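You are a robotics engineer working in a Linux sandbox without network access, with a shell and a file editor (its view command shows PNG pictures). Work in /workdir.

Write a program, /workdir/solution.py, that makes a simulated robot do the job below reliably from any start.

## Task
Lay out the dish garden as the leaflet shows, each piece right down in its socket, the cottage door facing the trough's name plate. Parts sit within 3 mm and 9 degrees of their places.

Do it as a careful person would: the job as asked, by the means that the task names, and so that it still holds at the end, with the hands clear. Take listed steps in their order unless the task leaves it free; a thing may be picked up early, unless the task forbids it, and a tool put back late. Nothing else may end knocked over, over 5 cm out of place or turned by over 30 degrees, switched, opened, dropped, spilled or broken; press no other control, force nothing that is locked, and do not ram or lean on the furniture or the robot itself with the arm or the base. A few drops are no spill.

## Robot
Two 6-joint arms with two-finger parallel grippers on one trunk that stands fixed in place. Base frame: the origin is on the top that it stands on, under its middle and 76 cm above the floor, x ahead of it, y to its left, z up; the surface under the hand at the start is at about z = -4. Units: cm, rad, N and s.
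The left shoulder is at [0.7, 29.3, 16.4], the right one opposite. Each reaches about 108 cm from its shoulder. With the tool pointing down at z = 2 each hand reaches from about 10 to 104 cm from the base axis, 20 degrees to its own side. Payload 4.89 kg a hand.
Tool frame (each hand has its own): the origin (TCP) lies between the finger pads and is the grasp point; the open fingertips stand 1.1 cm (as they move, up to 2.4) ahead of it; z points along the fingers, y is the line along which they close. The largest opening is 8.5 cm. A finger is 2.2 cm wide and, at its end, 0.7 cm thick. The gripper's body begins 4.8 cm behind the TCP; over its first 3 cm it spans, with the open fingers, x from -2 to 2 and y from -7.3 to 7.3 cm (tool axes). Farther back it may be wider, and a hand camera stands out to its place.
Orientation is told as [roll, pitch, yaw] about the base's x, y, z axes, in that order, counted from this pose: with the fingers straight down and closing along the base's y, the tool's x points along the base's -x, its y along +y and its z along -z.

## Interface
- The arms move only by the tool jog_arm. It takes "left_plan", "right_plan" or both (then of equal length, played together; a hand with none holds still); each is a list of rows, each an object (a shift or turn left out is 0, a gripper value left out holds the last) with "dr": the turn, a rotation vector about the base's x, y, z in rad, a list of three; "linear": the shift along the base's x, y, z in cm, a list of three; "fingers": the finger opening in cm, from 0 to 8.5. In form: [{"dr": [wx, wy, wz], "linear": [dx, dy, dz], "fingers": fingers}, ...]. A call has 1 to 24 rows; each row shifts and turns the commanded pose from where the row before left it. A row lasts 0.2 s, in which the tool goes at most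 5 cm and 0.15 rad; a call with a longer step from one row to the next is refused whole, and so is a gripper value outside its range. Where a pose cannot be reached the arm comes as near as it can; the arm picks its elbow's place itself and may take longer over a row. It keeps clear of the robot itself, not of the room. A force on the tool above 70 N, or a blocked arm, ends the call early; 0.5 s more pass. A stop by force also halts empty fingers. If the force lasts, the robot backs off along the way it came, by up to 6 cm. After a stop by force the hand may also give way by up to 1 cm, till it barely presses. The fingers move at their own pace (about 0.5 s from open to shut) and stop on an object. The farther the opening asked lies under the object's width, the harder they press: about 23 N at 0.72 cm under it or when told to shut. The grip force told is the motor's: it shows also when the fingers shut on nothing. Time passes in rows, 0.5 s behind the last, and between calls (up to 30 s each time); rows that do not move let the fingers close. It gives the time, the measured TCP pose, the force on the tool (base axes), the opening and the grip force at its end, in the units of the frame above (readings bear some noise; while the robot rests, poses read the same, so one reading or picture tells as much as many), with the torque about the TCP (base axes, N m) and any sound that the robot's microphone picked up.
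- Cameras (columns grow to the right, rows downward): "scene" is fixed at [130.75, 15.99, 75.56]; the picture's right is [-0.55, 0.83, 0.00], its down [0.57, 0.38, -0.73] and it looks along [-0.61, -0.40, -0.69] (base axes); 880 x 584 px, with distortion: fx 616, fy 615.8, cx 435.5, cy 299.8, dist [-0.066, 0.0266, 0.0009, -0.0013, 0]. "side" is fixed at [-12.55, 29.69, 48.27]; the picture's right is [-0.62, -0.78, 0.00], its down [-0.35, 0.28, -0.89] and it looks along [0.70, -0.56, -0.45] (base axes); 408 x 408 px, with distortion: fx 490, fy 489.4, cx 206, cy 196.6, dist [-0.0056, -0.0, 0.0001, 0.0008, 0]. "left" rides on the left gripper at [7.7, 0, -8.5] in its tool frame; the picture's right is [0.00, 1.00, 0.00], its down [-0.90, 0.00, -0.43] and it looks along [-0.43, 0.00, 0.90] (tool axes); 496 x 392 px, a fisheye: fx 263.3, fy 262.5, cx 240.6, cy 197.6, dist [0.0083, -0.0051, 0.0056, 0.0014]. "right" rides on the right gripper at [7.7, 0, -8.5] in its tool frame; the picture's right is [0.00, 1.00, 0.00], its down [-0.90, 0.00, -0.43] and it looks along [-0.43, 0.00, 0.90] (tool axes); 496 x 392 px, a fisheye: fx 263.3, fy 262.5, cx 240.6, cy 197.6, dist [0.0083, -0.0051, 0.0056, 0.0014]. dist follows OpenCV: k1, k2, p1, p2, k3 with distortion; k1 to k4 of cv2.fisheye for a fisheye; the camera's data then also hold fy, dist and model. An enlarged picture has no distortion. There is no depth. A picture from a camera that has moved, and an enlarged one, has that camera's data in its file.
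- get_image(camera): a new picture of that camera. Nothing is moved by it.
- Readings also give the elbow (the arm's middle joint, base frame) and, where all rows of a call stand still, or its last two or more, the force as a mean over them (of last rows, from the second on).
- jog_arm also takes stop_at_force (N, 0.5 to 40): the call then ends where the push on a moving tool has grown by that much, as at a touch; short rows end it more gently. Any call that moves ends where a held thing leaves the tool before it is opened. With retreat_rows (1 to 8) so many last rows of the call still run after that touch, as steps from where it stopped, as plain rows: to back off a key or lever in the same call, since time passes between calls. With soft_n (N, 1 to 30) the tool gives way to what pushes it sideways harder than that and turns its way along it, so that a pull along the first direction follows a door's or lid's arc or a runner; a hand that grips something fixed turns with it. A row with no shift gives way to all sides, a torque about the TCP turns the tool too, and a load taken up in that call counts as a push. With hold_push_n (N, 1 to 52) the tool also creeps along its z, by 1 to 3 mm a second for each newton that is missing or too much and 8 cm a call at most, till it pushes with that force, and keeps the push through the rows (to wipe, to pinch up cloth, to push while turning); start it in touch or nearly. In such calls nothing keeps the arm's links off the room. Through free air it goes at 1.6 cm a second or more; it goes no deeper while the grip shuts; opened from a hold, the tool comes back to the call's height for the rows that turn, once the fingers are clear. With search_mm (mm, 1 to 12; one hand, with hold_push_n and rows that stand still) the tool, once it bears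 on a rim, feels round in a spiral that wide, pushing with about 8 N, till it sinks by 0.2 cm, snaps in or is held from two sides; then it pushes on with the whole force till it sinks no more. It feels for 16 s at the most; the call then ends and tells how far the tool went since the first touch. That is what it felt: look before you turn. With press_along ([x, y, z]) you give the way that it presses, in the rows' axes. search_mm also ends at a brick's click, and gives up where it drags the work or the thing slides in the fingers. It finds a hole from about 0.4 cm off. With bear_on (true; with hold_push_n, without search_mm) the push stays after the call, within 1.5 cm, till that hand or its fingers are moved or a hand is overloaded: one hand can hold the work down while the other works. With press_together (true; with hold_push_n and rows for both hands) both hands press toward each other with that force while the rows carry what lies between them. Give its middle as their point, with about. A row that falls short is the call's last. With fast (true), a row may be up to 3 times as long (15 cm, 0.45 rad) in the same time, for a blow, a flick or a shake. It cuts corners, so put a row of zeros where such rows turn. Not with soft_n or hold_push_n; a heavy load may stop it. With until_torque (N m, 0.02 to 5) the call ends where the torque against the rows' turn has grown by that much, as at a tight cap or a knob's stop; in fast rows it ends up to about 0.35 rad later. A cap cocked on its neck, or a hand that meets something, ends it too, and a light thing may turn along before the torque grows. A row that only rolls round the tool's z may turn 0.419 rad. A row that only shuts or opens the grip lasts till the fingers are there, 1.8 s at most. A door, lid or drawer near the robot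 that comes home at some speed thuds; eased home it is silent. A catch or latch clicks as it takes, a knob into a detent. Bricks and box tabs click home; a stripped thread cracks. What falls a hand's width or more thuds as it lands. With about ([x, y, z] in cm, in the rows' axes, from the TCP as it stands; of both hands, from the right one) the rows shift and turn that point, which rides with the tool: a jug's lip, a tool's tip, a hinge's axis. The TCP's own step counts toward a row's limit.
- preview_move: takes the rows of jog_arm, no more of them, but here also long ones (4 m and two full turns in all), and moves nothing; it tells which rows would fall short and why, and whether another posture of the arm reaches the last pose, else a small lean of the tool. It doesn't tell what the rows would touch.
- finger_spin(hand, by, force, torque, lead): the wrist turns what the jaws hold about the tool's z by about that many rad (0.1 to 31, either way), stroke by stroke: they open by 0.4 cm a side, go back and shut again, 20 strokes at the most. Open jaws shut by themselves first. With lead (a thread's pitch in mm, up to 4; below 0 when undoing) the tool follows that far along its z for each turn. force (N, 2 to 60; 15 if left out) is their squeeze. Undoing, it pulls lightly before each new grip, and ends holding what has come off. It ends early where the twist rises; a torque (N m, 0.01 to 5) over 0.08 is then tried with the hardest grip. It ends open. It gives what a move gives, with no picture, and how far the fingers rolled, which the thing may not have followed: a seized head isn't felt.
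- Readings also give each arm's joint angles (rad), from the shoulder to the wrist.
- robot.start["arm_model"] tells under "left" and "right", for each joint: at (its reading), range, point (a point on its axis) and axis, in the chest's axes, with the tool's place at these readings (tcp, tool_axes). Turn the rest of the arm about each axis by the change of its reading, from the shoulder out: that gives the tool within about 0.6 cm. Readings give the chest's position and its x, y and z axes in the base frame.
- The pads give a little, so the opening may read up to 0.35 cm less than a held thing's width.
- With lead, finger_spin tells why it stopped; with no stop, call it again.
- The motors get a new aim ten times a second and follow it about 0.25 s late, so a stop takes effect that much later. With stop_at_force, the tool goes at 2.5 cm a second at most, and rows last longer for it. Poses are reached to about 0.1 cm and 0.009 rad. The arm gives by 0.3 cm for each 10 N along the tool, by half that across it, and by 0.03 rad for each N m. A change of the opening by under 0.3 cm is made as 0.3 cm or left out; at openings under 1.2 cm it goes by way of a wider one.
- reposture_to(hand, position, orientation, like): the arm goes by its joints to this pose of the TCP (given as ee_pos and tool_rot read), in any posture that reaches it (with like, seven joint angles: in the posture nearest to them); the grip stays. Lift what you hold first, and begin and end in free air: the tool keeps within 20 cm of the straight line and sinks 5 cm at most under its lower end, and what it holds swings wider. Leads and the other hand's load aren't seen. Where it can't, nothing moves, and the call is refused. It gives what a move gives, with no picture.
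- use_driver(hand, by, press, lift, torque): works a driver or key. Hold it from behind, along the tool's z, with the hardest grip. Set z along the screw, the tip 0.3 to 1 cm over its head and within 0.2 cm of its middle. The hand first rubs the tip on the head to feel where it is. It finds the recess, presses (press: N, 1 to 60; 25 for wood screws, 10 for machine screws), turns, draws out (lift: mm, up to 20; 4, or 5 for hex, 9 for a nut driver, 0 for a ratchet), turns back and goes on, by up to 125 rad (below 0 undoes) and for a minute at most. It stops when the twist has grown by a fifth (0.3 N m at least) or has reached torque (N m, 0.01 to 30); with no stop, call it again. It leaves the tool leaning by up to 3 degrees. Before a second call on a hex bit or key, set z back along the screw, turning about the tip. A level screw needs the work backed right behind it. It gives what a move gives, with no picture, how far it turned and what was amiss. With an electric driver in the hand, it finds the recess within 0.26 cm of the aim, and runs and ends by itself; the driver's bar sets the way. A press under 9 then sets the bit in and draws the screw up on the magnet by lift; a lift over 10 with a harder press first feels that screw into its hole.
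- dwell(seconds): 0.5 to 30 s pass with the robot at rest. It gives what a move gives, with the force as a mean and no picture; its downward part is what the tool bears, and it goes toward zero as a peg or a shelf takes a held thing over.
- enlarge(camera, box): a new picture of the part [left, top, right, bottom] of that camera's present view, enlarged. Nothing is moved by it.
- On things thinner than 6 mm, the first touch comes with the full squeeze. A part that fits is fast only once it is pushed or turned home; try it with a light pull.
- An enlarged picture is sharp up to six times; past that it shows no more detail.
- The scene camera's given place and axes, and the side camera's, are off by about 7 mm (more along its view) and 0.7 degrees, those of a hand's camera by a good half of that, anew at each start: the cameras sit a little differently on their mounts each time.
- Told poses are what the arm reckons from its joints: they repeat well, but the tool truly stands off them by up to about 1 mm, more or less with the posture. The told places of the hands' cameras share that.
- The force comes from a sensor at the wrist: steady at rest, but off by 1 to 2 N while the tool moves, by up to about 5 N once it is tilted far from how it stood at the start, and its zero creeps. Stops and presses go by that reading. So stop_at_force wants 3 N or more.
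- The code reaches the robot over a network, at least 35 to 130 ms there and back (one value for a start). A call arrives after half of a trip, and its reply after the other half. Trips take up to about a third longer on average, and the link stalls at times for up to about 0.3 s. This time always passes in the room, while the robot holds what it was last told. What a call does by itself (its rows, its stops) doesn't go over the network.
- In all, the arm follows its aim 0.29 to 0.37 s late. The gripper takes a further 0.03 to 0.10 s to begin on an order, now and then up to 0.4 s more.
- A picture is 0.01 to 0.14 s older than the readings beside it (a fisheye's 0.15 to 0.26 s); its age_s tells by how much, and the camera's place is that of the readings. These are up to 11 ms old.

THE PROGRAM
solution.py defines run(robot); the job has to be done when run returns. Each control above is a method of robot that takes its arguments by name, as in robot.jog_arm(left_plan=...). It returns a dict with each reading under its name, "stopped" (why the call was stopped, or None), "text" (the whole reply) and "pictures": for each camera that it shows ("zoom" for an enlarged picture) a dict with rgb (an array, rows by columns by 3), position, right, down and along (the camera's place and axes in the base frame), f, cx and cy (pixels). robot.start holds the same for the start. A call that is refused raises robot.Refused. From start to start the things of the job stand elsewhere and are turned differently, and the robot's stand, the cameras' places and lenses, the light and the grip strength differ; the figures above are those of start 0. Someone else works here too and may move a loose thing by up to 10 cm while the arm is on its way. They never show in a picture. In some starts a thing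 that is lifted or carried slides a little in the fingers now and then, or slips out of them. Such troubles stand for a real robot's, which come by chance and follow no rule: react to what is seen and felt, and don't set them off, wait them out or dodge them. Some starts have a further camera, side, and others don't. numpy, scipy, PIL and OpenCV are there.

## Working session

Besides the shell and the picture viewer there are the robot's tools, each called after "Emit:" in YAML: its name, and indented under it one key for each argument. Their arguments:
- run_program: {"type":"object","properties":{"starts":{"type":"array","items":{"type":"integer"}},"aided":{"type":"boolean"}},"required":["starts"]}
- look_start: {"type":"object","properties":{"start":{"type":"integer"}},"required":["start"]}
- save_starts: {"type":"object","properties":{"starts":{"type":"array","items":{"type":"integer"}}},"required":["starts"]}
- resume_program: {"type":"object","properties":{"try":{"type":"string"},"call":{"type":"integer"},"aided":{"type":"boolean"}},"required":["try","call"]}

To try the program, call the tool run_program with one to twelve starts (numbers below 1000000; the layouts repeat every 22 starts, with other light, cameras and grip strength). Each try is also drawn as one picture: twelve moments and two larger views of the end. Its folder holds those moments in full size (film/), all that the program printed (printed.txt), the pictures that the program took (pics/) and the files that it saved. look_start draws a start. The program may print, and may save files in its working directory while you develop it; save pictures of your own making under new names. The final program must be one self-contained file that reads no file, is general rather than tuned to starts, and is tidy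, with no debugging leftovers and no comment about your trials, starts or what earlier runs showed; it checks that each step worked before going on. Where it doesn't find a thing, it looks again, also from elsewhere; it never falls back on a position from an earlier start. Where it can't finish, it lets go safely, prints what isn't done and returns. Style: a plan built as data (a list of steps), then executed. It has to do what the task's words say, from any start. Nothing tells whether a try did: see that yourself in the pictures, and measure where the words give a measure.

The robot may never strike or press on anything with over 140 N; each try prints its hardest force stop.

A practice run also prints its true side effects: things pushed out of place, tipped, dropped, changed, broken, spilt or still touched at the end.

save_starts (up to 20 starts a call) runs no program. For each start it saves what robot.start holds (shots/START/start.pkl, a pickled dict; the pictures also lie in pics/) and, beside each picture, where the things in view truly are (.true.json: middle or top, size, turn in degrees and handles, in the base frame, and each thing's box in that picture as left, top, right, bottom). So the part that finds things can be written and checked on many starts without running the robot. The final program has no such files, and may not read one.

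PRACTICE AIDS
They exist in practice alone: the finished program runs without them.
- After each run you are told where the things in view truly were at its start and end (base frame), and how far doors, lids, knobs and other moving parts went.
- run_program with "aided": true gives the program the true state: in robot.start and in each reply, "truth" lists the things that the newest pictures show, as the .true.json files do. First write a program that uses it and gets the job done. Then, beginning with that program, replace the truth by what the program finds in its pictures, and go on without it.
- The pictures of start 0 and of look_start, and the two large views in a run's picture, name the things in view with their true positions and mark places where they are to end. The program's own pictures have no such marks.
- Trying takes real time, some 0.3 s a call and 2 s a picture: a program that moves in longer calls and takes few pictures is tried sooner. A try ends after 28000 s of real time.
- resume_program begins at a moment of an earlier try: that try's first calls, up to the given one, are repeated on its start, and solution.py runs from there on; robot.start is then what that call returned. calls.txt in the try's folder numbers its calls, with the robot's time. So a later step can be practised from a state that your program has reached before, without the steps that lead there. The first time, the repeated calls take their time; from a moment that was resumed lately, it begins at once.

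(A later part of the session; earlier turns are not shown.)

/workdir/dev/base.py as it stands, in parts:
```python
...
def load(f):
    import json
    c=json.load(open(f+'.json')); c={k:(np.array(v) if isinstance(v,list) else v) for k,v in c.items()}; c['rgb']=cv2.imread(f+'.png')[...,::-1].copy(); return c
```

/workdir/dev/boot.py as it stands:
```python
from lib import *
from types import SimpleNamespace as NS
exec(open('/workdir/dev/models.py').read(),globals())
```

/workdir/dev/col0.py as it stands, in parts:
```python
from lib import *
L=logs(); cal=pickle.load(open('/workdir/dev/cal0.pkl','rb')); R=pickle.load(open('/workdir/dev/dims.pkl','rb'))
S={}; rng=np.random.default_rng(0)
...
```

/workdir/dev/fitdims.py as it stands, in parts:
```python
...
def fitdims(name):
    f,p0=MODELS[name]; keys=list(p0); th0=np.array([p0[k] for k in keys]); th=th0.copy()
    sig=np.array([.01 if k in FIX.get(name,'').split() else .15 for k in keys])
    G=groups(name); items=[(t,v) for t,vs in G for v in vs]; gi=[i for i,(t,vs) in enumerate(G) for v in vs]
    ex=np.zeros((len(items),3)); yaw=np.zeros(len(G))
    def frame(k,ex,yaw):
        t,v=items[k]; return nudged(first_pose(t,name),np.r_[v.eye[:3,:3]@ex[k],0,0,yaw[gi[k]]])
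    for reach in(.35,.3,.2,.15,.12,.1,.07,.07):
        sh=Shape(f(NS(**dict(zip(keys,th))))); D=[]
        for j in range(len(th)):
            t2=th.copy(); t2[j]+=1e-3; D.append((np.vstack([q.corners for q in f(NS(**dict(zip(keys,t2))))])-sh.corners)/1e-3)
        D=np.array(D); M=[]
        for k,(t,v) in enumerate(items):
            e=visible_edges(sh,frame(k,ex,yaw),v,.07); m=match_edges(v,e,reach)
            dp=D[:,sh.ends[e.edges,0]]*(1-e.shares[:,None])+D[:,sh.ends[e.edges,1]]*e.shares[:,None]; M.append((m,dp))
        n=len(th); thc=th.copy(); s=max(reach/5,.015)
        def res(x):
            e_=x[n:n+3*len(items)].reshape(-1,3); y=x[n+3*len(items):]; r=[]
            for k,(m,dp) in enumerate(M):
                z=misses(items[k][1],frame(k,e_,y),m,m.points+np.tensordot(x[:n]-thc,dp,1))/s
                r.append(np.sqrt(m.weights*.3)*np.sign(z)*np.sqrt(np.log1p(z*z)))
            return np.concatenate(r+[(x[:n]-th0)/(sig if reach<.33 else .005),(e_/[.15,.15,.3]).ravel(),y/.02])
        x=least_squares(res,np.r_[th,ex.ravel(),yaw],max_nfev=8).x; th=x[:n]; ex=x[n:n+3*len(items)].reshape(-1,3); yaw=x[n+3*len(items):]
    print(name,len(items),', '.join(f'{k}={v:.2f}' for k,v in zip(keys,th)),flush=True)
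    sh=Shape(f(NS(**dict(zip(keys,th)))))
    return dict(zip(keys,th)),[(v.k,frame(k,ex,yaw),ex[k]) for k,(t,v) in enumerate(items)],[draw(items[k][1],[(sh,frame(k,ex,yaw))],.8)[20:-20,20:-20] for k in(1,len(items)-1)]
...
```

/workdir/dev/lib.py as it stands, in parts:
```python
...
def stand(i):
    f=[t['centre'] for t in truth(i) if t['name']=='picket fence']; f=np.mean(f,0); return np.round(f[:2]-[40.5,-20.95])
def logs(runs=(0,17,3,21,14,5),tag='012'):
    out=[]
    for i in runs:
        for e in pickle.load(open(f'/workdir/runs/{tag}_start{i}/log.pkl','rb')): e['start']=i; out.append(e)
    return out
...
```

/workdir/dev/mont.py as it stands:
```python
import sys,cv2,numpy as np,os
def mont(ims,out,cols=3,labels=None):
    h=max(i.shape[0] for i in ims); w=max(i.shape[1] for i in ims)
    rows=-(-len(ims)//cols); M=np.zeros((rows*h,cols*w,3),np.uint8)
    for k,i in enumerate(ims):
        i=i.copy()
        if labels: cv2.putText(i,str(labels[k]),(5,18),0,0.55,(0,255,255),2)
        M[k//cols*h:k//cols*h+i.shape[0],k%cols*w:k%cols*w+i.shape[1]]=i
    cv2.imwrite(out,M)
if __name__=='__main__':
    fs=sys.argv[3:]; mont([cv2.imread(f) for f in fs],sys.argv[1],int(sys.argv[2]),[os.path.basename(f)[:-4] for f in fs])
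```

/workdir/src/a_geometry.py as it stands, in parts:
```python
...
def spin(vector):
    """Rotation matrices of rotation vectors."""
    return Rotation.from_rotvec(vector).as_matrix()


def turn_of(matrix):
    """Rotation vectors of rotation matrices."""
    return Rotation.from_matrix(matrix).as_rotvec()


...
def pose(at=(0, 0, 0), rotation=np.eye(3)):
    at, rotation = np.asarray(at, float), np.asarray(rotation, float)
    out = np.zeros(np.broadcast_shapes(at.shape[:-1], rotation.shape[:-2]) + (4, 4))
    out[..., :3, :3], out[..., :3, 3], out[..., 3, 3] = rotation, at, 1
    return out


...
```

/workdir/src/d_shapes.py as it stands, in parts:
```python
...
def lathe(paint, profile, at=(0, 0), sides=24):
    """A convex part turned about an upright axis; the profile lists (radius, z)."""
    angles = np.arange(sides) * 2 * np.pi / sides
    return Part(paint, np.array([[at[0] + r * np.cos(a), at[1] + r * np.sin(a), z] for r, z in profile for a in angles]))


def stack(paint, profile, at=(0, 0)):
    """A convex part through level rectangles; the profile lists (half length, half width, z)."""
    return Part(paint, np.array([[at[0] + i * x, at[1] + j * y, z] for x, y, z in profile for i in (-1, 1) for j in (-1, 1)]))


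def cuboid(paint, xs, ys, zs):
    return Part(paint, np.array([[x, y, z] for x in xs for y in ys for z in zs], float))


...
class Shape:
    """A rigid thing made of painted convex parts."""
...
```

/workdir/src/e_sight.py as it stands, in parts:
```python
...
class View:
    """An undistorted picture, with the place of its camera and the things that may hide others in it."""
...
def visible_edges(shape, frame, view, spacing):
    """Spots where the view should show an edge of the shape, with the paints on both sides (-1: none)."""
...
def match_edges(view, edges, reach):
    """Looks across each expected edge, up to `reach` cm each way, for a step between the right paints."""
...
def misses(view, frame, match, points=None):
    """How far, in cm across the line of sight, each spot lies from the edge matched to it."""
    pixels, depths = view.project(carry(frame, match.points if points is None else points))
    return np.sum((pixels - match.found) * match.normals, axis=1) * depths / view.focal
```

View /workdir/v/a.png

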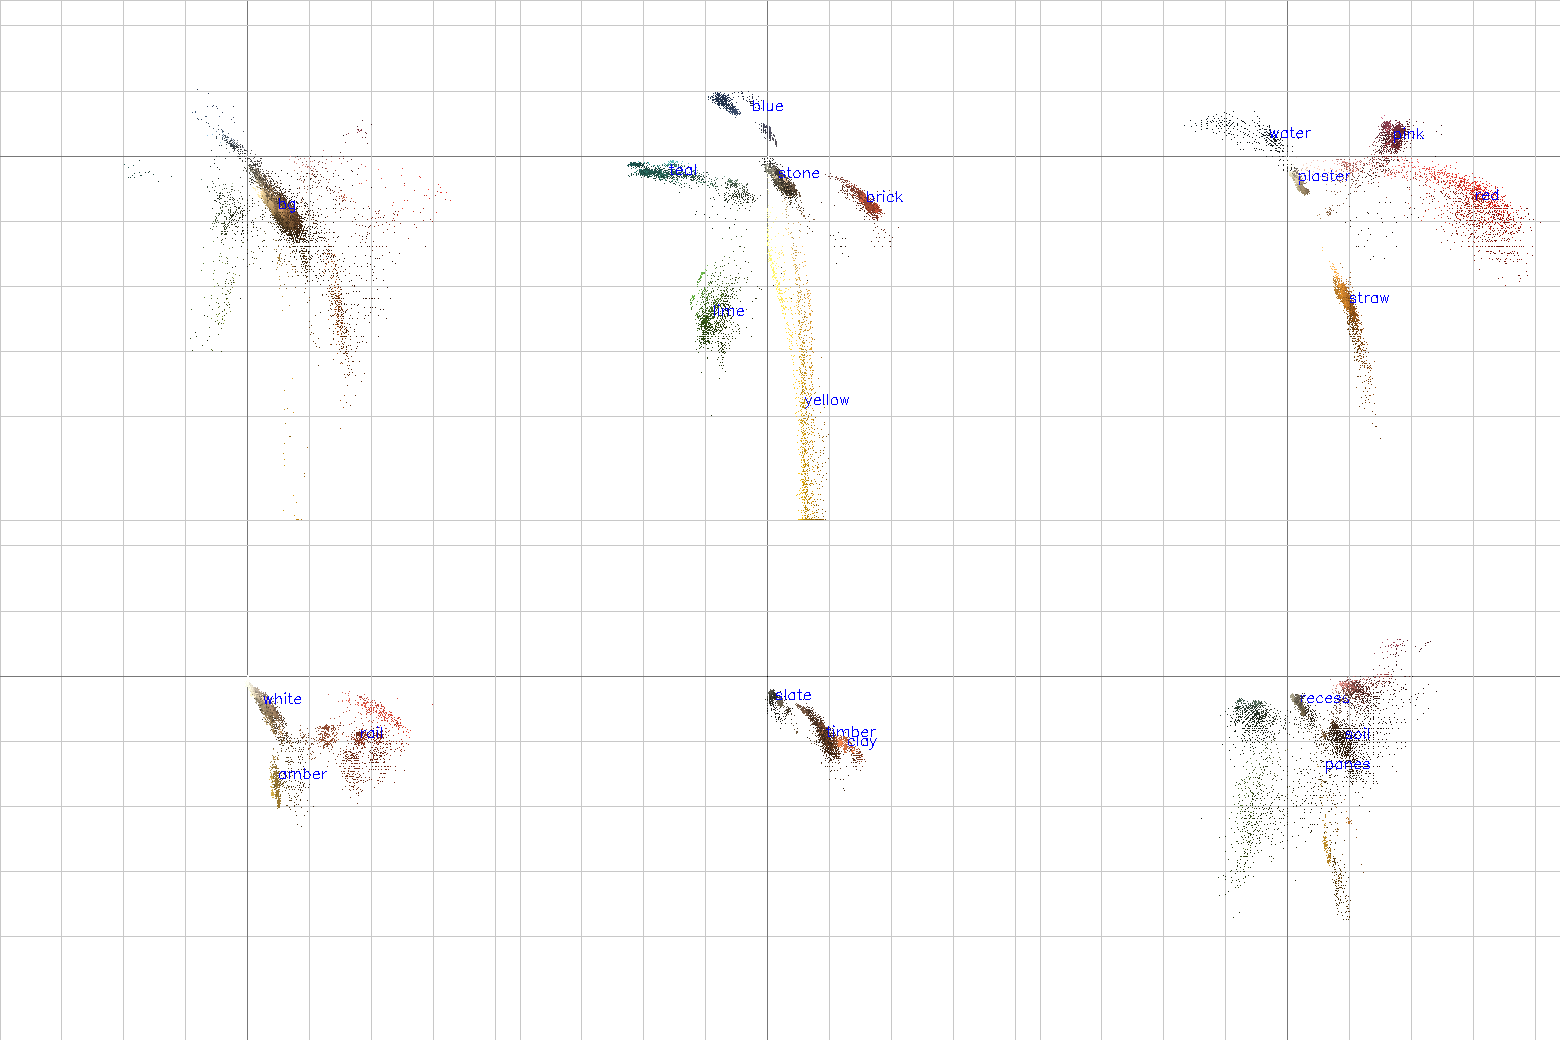

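```bash
cd /workdir; cat > dev/fittrough.py <<'E'
from boot import *
exec(open('/workdir/dev/models.py').read())
L=logs(); cal=pickle.load(open('/workdir/dev/cal0.pkl','rb'))
O=np.array([79.8,-19.3,0])
C=dict(ech=(69.005,-24.828,1.24),nerve=(73.808,-24.734,1.24),fern=(81.772,-24.764,1.24),hive=(69.229,-19.26,.54),b0=(74.623,-18.039,.35),b1=(79.386,-18.075,.35),red=(90.782,-17.869,.39),post=(69.711,-13.439,.54),yel=(74.201,-13.077,.39),f0=(81.617,-12.676,.35),f1=(85.598,-12.686,.35),f2=(87.781,-12.686,.35),f3=(91.79,-12.684,.35))
Q=dict(cot=(88.472,-23.753,2.36,1.86),well=(84.493,-17.565,1.36,1.36))
p0={}
for n,c in {**C,**Q}.items():
    p0[n+'x']=c[0]-O[0]; p0[n+'y']=c[1]-O[1]; p0[n+'r']=c[2]
    if n in Q: p0[n+'s']=c[3]
p0.update(w=.29,z=.65)
def f(p):
    d=vars(p); out=[]
    for n in C: out+=[lathe('rim',[(d[n+'r']+p.w,p.z-.1),(d[n+'r']+p.w,p.z)],(d[n+'x'],d[n+'y'])),lathe('moss',[(d[n+'r'],p.z-.1),(d[n+'r'],p.z+.003)],(d[n+'x'],d[n+'y']))]
    for n in Q: out+=[stack('rim',[(d[n+'r']+p.w,d[n+'s']+p.w,z) for z in(p.z-.1,p.z)],(d[n+'x'],d[n+'y'])),stack('moss',[(d[n+'r'],d[n+'s'],z) for z in(p.z-.1,p.z+.003)],(d[n+'x'],d[n+'y']))]
    return out+[cuboid('moss',(-13,13),(-8.6,8.6),(-2,p.z-.005))]
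import lib
def fp(view,paints,a,b):
    rim=PAINT_NAMES.index('rim'); s=np.where(paints[:,0]==rim,1,np.where(paints[:,1]==rim,-1,0))[:,None]
    return 1.0*((a[...,0]-b[...,0])*s>15)
lib.fitting_paints=fp
views=[]
for e in L:
    if e['tag']=='trough': v=View.of(e['cam'],e['pic']); v.mount=cal[e['start'],e['cam']]; v.key=(e['start'],e['cam']); v.T=pose(O+[*stand(e['start']),0]); views.append(v)
keys=sorted({v.key for v in views}); names=list(p0); th0=np.array([p0[k] for k in names]); th=th0.copy(); n=len(th)
mount=np.array([np.r_[cal[k][:3,3],turn_of(cal[k][:3,:3])] for k in keys]); ex=np.zeros((len(views),6)); intr=np.zeros((len(keys),3))
F0=[(v.focal,v.centre.copy()) for v in views]
FREE=len(sys.argv)>1
def setv(k,m,e,i):
    v=views[k]; v.mount=pose(m[:3],spin(m[3:]))@pose(e[:3],spin(e[3:])); v.focal=F0[k][0]*(1+i[0]); v.centre=F0[k][1]+i[1:]
for reach in(.3,.15,.1):
    sh=Shape(f(NS(**dict(zip(names,th))))); D=[]
    for j in range(n):
        t2=th.copy(); t2[j]+=1e-3; D.append((np.vstack([q.corners for q in f(NS(**dict(zip(names,t2))))])-sh.corners)/1e-3)
    D=np.array(D); N=n+9*len(keys)+6*len(views); H=np.zeros((N,N)); g=np.zeros(N); rms=[]
    for k,v in enumerate(views):
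        c=keys.index(v.key); setv(k,mount[c],ex[k],intr[c]); e=visible_edges(sh,v.T,v,.25); m=match_edges(v,e,reach)
        dp=D[:,sh.ends[e.edges,0]]*(1-e.shares[:,None])+D[:,sh.ends[e.edges,1]]*e.shares[:,None]
        r=misses(v,v.T,m); J=[(misses(v,v.T,m,m.points+d*1e-3)-r)/1e-3 for d in dp]
        for j in range(15):
            d=np.zeros(15); d[j]=1e-4; setv(k,mount[c]+d[:6],ex[k]+d[9:],intr[c]+d[6:9]); J.append((misses(v,v.T,m)-r)/1e-4)
        J=np.array(J); w=m.weights/(1+(r/(reach/3))**2)/.03**2; idx=np.r_[:n,n+9*c+np.arange(9),n+9*len(keys)+6*k+np.arange(6)]
        H[np.ix_(idx,idx)]+=(J*w)@J.T; g[idx]+=(J*w)@r; rms.append(np.sqrt((w*r*r).sum()/w.sum()))
    x=np.r_[th-th0,np.c_[mount,intr].ravel(),ex.ravel()]
    sg=np.r_[np.full(n,.3),np.tile([.3,.3,.6,.006,.006,.006,.02 if FREE else 1e-5,1e-3,1e-3],len(keys)),np.tile([.04]*3+[.001]*3,len(views))]
    d=-np.linalg.solve(H+np.diag(sg**-2.),g+x/sg**2); th+=d[:n]; mi=d[n:n+9*len(keys)].reshape(-1,9); mount+=mi[:,:6]; intr+=mi[:,6:]; ex+=d[n+9*len(keys):].reshape(-1,6)
    print(reach,np.mean(rms))
np.set_printoptions(precision=3)
print(', '.join(f'{k}={v:.2f}' for k,v in zip(names,th)))
for k,m,i in zip(keys,mount,intr): print(k,m,i)
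print('ex std',ex.std(0))
if not FREE: pickle.dump({k:pose(c[:3],spin(c[3:])) for k,c in zip(keys,mount)},open('/workdir/dev/cal1.pkl','wb'))
E
python3 dev/fittrough.py; python3 dev/fittrough.py free | tail -14
```

```text
0.3 0.06554989161420466
0.15 0.018886427306352552
0.1 0.0167853824098491
echx=-10.75, echy=-5.50, echr=1.19, nervex=-5.98, nervey=-5.40, nerver=1.19, fernx=1.97, ferny=-5.40, fernr=1.19, hivex=-10.55, hivey=0.07, hiver=0.49, b0x=-5.18, b0y=1.25, b0r=0.30, b1x=-0.42, b1y=1.25, b1r=0.30, redx=10.91, redy=1.45, redr=0.34, postx=-10.05, posty=5.82, postr=0.49, yelx=-5.58, yely=6.22, yelr=0.34, f0x=1.77, f0y=6.62, f0r=0.30, f1x=5.74, f1y=6.61, f1r=0.30, f2x=7.93, f2y=6.61, f2r=0.30, f3x=11.90, f3y=6.61, f3r=0.30, cotx=8.62, coty=-4.41, cotr=2.30, cots=1.80, wellx=4.65, welly=1.75, wellr=1.30, wells=1.30, w=0.38, z=0.70
(0, 'left') [-0.205 -0.045  1.153 -0.003 -0.003  0.001] [-0. -0.  0.]
(0, 'right') [ 0.102 -0.378 -0.663 -0.    -0.001  0.006] [0. 0. 0.]
(3, 'left') [ 0.043 -0.333 -0.84  -0.004  0.002 -0.005] [0. 0. 0.]
(3, 'right') [-0.06   0.246  0.139 -0.004  0.    -0.   ] [ 0.  0. -0.]
(5, 'left') [-0.11  -0.315 -0.174 -0.007  0.003 -0.007] [-0.  0.  0.]
(5, 'right') [ 0.029 -0.03  -0.112  0.01  -0.008  0.003] [0. 0. 0.]
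(14, 'left') [ 0.454  0.242 -0.569 -0.    -0.004  0.   ] [-0.  0.  0.]
(14, 'right') [-0.218 -0.387 -0.777 -0.006  0.004  0.006] [ 0.  0. -0.]
(17, 'left') [-0.017  0.317 -0.308  0.005  0.002 -0.002] [-0. -0.  0.]
(17, 'right') [ 0.268 -0.529  0.814  0.003  0.011 -0.003] [0. 0. 0.]
(21, 'left') [ 0.229 -0.31   0.152 -0.001 -0.005 -0.004] [ 0. -0.  0.]
(21, 'right') [-0.068 -0.511  0.585  0.006 -0.003 -0.002] [0. 0. 0.]
ex std [0.049 0.028 0.03  0.001 0.001 0.001]
echx=-10.75, echy=-5.50, echr=1.19, nervex=-5.98, nervey=-5.40, nerver=1.19, fernx=1.97, ferny=-5.40, fernr=1.19, hivex=-10.55, hivey=0.07, hiver=0.49, b0x=-5.18, b0y=1.25, b0r=0.30, b1x=-0.42, b1y=1.26, b1r=0.30, redx=10.91, redy=1.46, redr=0.34, postx=-10.05, posty=5.82, postr=0.49, yelx=-5.58, yely=6.22, yelr=0.34, f0x=1.77, f0y=6.62, f0r=0.30, f1x=5.74, f1y=6.62, f1r=0.30, f2x=7.93, f2y=6.61, f2r=0.30, f3x=11.90, f3y=6.62, f3r=0.30, cotx=8.62, coty=-4.40, cotr=2.30, cots=1.80, wellx=4.64, welly=1.75, wellr=1.30, wells=1.30, w=0.38, z=0.70
(0, 'left') [-0.203 -0.043  1.162 -0.003 -0.003  0.001] [-0. -0.  0.]
(0, 'right') [ 0.099 -0.379 -0.701  0.    -0.001  0.006] [0.002 0.    0.   ]
(3, 'left') [ 0.042 -0.329 -0.828 -0.004  0.002 -0.005] [-0.  0.  0.]
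(3, 'right') [-0.065  0.247  0.108 -0.003  0.001 -0.   ] [0.002 0.    0.   ]
(5, 'left') [-0.108 -0.311 -0.155 -0.007  0.003 -0.007] [-0.  0.  0.]
(5, 'right') [ 0.028 -0.031 -0.116  0.01  -0.008  0.003] [0. 0. 0.]
(14, 'left') [ 0.456  0.247 -0.496 -0.    -0.005 -0.   ] [-0.002  0.     0.   ]
(14, 'right') [-0.215 -0.39  -0.798 -0.006  0.004  0.006] [0.001 0.    0.   ]
(17, 'left') [-0.011  0.321 -0.235  0.005  0.002 -0.002] [-0.003 -0.     0.   ]
(17, 'right') [ 0.269 -0.532  0.804  0.003  0.011 -0.003] [ 0.001 -0.     0.   ]
(21, 'left') [ 0.227 -0.304  0.155 -0.001 -0.004 -0.004] [0. 0. 0.]
(21, 'right') [-0.079 -0.51   0.538  0.006 -0.003 -0.002] [0.002 0.    0.   ]
ex std [0.048 0.027 0.03  0.001 0.001 0.001]
```

```bash
cd /workdir; ls -la . src dev runs | head -100; wc -l src/*.py dev/*.py
```

```text
.:
total 64
drwxr-xr-x  9 agent agent  4096 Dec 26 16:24 .
drwxr-xr-x 22 root  root   4096 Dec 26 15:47 ..
drwxr-xr-x  2 agent agent  4096 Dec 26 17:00 dev
drwxr-xr-x  2 agent agent  4096 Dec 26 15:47 pics
drwxr-xr-x 20 agent agent  4096 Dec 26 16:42 runs
drwxr-xr-x 42 agent agent  4096 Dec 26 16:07 shots
-rw-r--r--  1 agent agent 25249 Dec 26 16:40 solution.py
drwxr-xr-x  2 agent agent  4096 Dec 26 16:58 src
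drwxr-xr-x  3 agent agent  4096 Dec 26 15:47 start0
drwxr-xr-x  2 agent agent  4096 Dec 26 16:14 v

dev:
total 1184
drwxr-xr-x 2 agent agent    4096 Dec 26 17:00 .
drwxr-xr-x 9 agent agent    4096 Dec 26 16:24 ..
-rw-r--r-- 1 agent agent    3340 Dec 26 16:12 base.py
-rw-r--r-- 1 agent agent     112 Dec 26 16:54 boot.py
-rw-r--r-- 1 agent agent    2180 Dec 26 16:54 cal0.pkl
-rw-r--r-- 1 agent agent    3205 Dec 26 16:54 cal0.py
-rw-r--r-- 1 agent agent    2180 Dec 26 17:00 cal1.pkl
-rw-r--r-- 1 agent agent 1057646 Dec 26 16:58 col0.pkl
-rw-r--r-- 1 agent agent    1852 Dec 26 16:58 col0.py
-rw-r--r-- 1 agent agent    3095 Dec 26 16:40 collect.py
-rw-r--r-- 1 agent agent   36805 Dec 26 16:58 dims.pkl
-rw-r--r-- 1 agent agent    3465 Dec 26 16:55 fitdims.py
-rw-r--r-- 1 agent agent    3731 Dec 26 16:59 fittrough.py
-rw-r--r-- 1 agent agent    1946 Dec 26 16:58 lib.py
-rw-r--r-- 1 agent agent    4844 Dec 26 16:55 models.py
-rw-r--r-- 1 agent agent     574 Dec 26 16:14 mont.py
-rw-r--r-- 1 agent agent     677 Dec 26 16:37 p1.py
-rw-r--r-- 1 agent agent    2563 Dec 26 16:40 rig0.py
-rw-r--r-- 1 agent agent     557 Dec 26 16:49 show.py
-rw-r--r-- 1 agent agent     726 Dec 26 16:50 show2.py
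-rw-r--r-- 1 agent agent    1497 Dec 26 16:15 t1.py
-rw-r--r-- 1 agent agent    1130 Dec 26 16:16 t2.py
-rw-r--r-- 1 agent agent    1360 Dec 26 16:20 t3.py
-rw-r--r-- 1 agent agent    1270 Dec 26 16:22 t4.py
-rw-r--r-- 1 agent agent    1294 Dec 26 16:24 t5.py
-rw-r--r-- 1 agent agent     540 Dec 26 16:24 t6.py
-rw-r--r-- 1 agent agent     789 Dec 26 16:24 t7.py
-rw-r--r-- 1 agent agent     644 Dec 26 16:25 t8.py
-rw-r--r-- 1 agent agent     467 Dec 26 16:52 t9.py

runs:
total 80
drwxr-xr-x 20 agent agent 4096 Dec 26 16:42 .
drwxr-xr-x  9 agent agent 4096 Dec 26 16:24 ..
drwxr-xr-x  4 agent agent 4096 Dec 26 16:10 003_start0
drwxr-xr-x  4 agent agent 4096 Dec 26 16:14 004_start0
drwxr-xr-x  4 agent agent 4096 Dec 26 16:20 005_start0
drwxr-xr-x  4 agent agent 4096 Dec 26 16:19 005_start5
drwxr-xr-x  4 agent agent 4096 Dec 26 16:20 005_start8
drwxr-xr-x  4 agent agent 4096 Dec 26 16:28 006_start0
drwxr-xr-x  4 agent agent 4096 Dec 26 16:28 006_start17
drwxr-xr-x  3 agent agent 4096 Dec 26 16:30 007_start0
drwxr-xr-x  3 agent agent 4096 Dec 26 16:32 008_start17
drwxr-xr-x  3 agent agent 4096 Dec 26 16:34 009_start0
drwxr-xr-x  4 agent agent 4096 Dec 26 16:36 010_start0
drwxr-xr-x  4 agent agent 4096 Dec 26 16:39 011_start0
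drwxr-xr-x  4 agent agent 4096 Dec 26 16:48 012_start0
drwxr-xr-x  4 agent agent 4096 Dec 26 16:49 012_start14
drwxr-xr-x  4 agent agent 4096 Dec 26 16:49 012_start17
drwxr-xr-x  4 agent agent 4096 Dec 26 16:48 012_start21
drwxr-xr-x  4 agent agent 4096 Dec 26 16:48 012_start3
drwxr-xr-x  4 agent agent 4096 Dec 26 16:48 012_start5

src:
total 56
drwxr-xr-x 2 agent agent 4096 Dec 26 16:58 .
drwxr-xr-x 9 agent agent 4096 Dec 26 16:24 ..
-rw-r--r-- 1 agent agent 4135 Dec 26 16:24 a_geometry.py
-rw-r--r-- 1 agent agent 5977 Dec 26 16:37 b_arm.py
-rw-r--r-- 1 agent agent 9460 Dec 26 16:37 c_space.py
-rw-r--r-- 1 agent agent 4981 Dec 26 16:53 d_shapes.py
-rw-r--r-- 1 agent agent 6569 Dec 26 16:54 e_sight.py
-rw-r--r-- 1 agent agent 3396 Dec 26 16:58 f_kit.py
  126 src/a_geometry.py
  120 src/b_arm.py
  195 src/c_space.py
   90 src/d_shapes.py
  124 src/e_sight.py
   57 src/f_kit.py
   56 dev/base.py
    3 dev/boot.py
   44 dev/cal0.py
   26 dev/col0.py
   53 dev/collect.py
   53 dev/fitdims.py
   52 dev/fittrough.py
   30 dev/lib.py
   64 dev/models.py
   11 dev/mont.py
   14 dev/p1.py
   37 dev/rig0.py
   12 dev/show.py
   14 dev/show2.py
   23 dev/t1.py
   24 dev/t2.py
   20 dev/t3.py
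   14 dev/t4.py
   22 dev/t5.py
    9 dev/t6.py
   12 dev/t7.py
   12 dev/t8.py
    8 dev/t9.py
 1325 total
```

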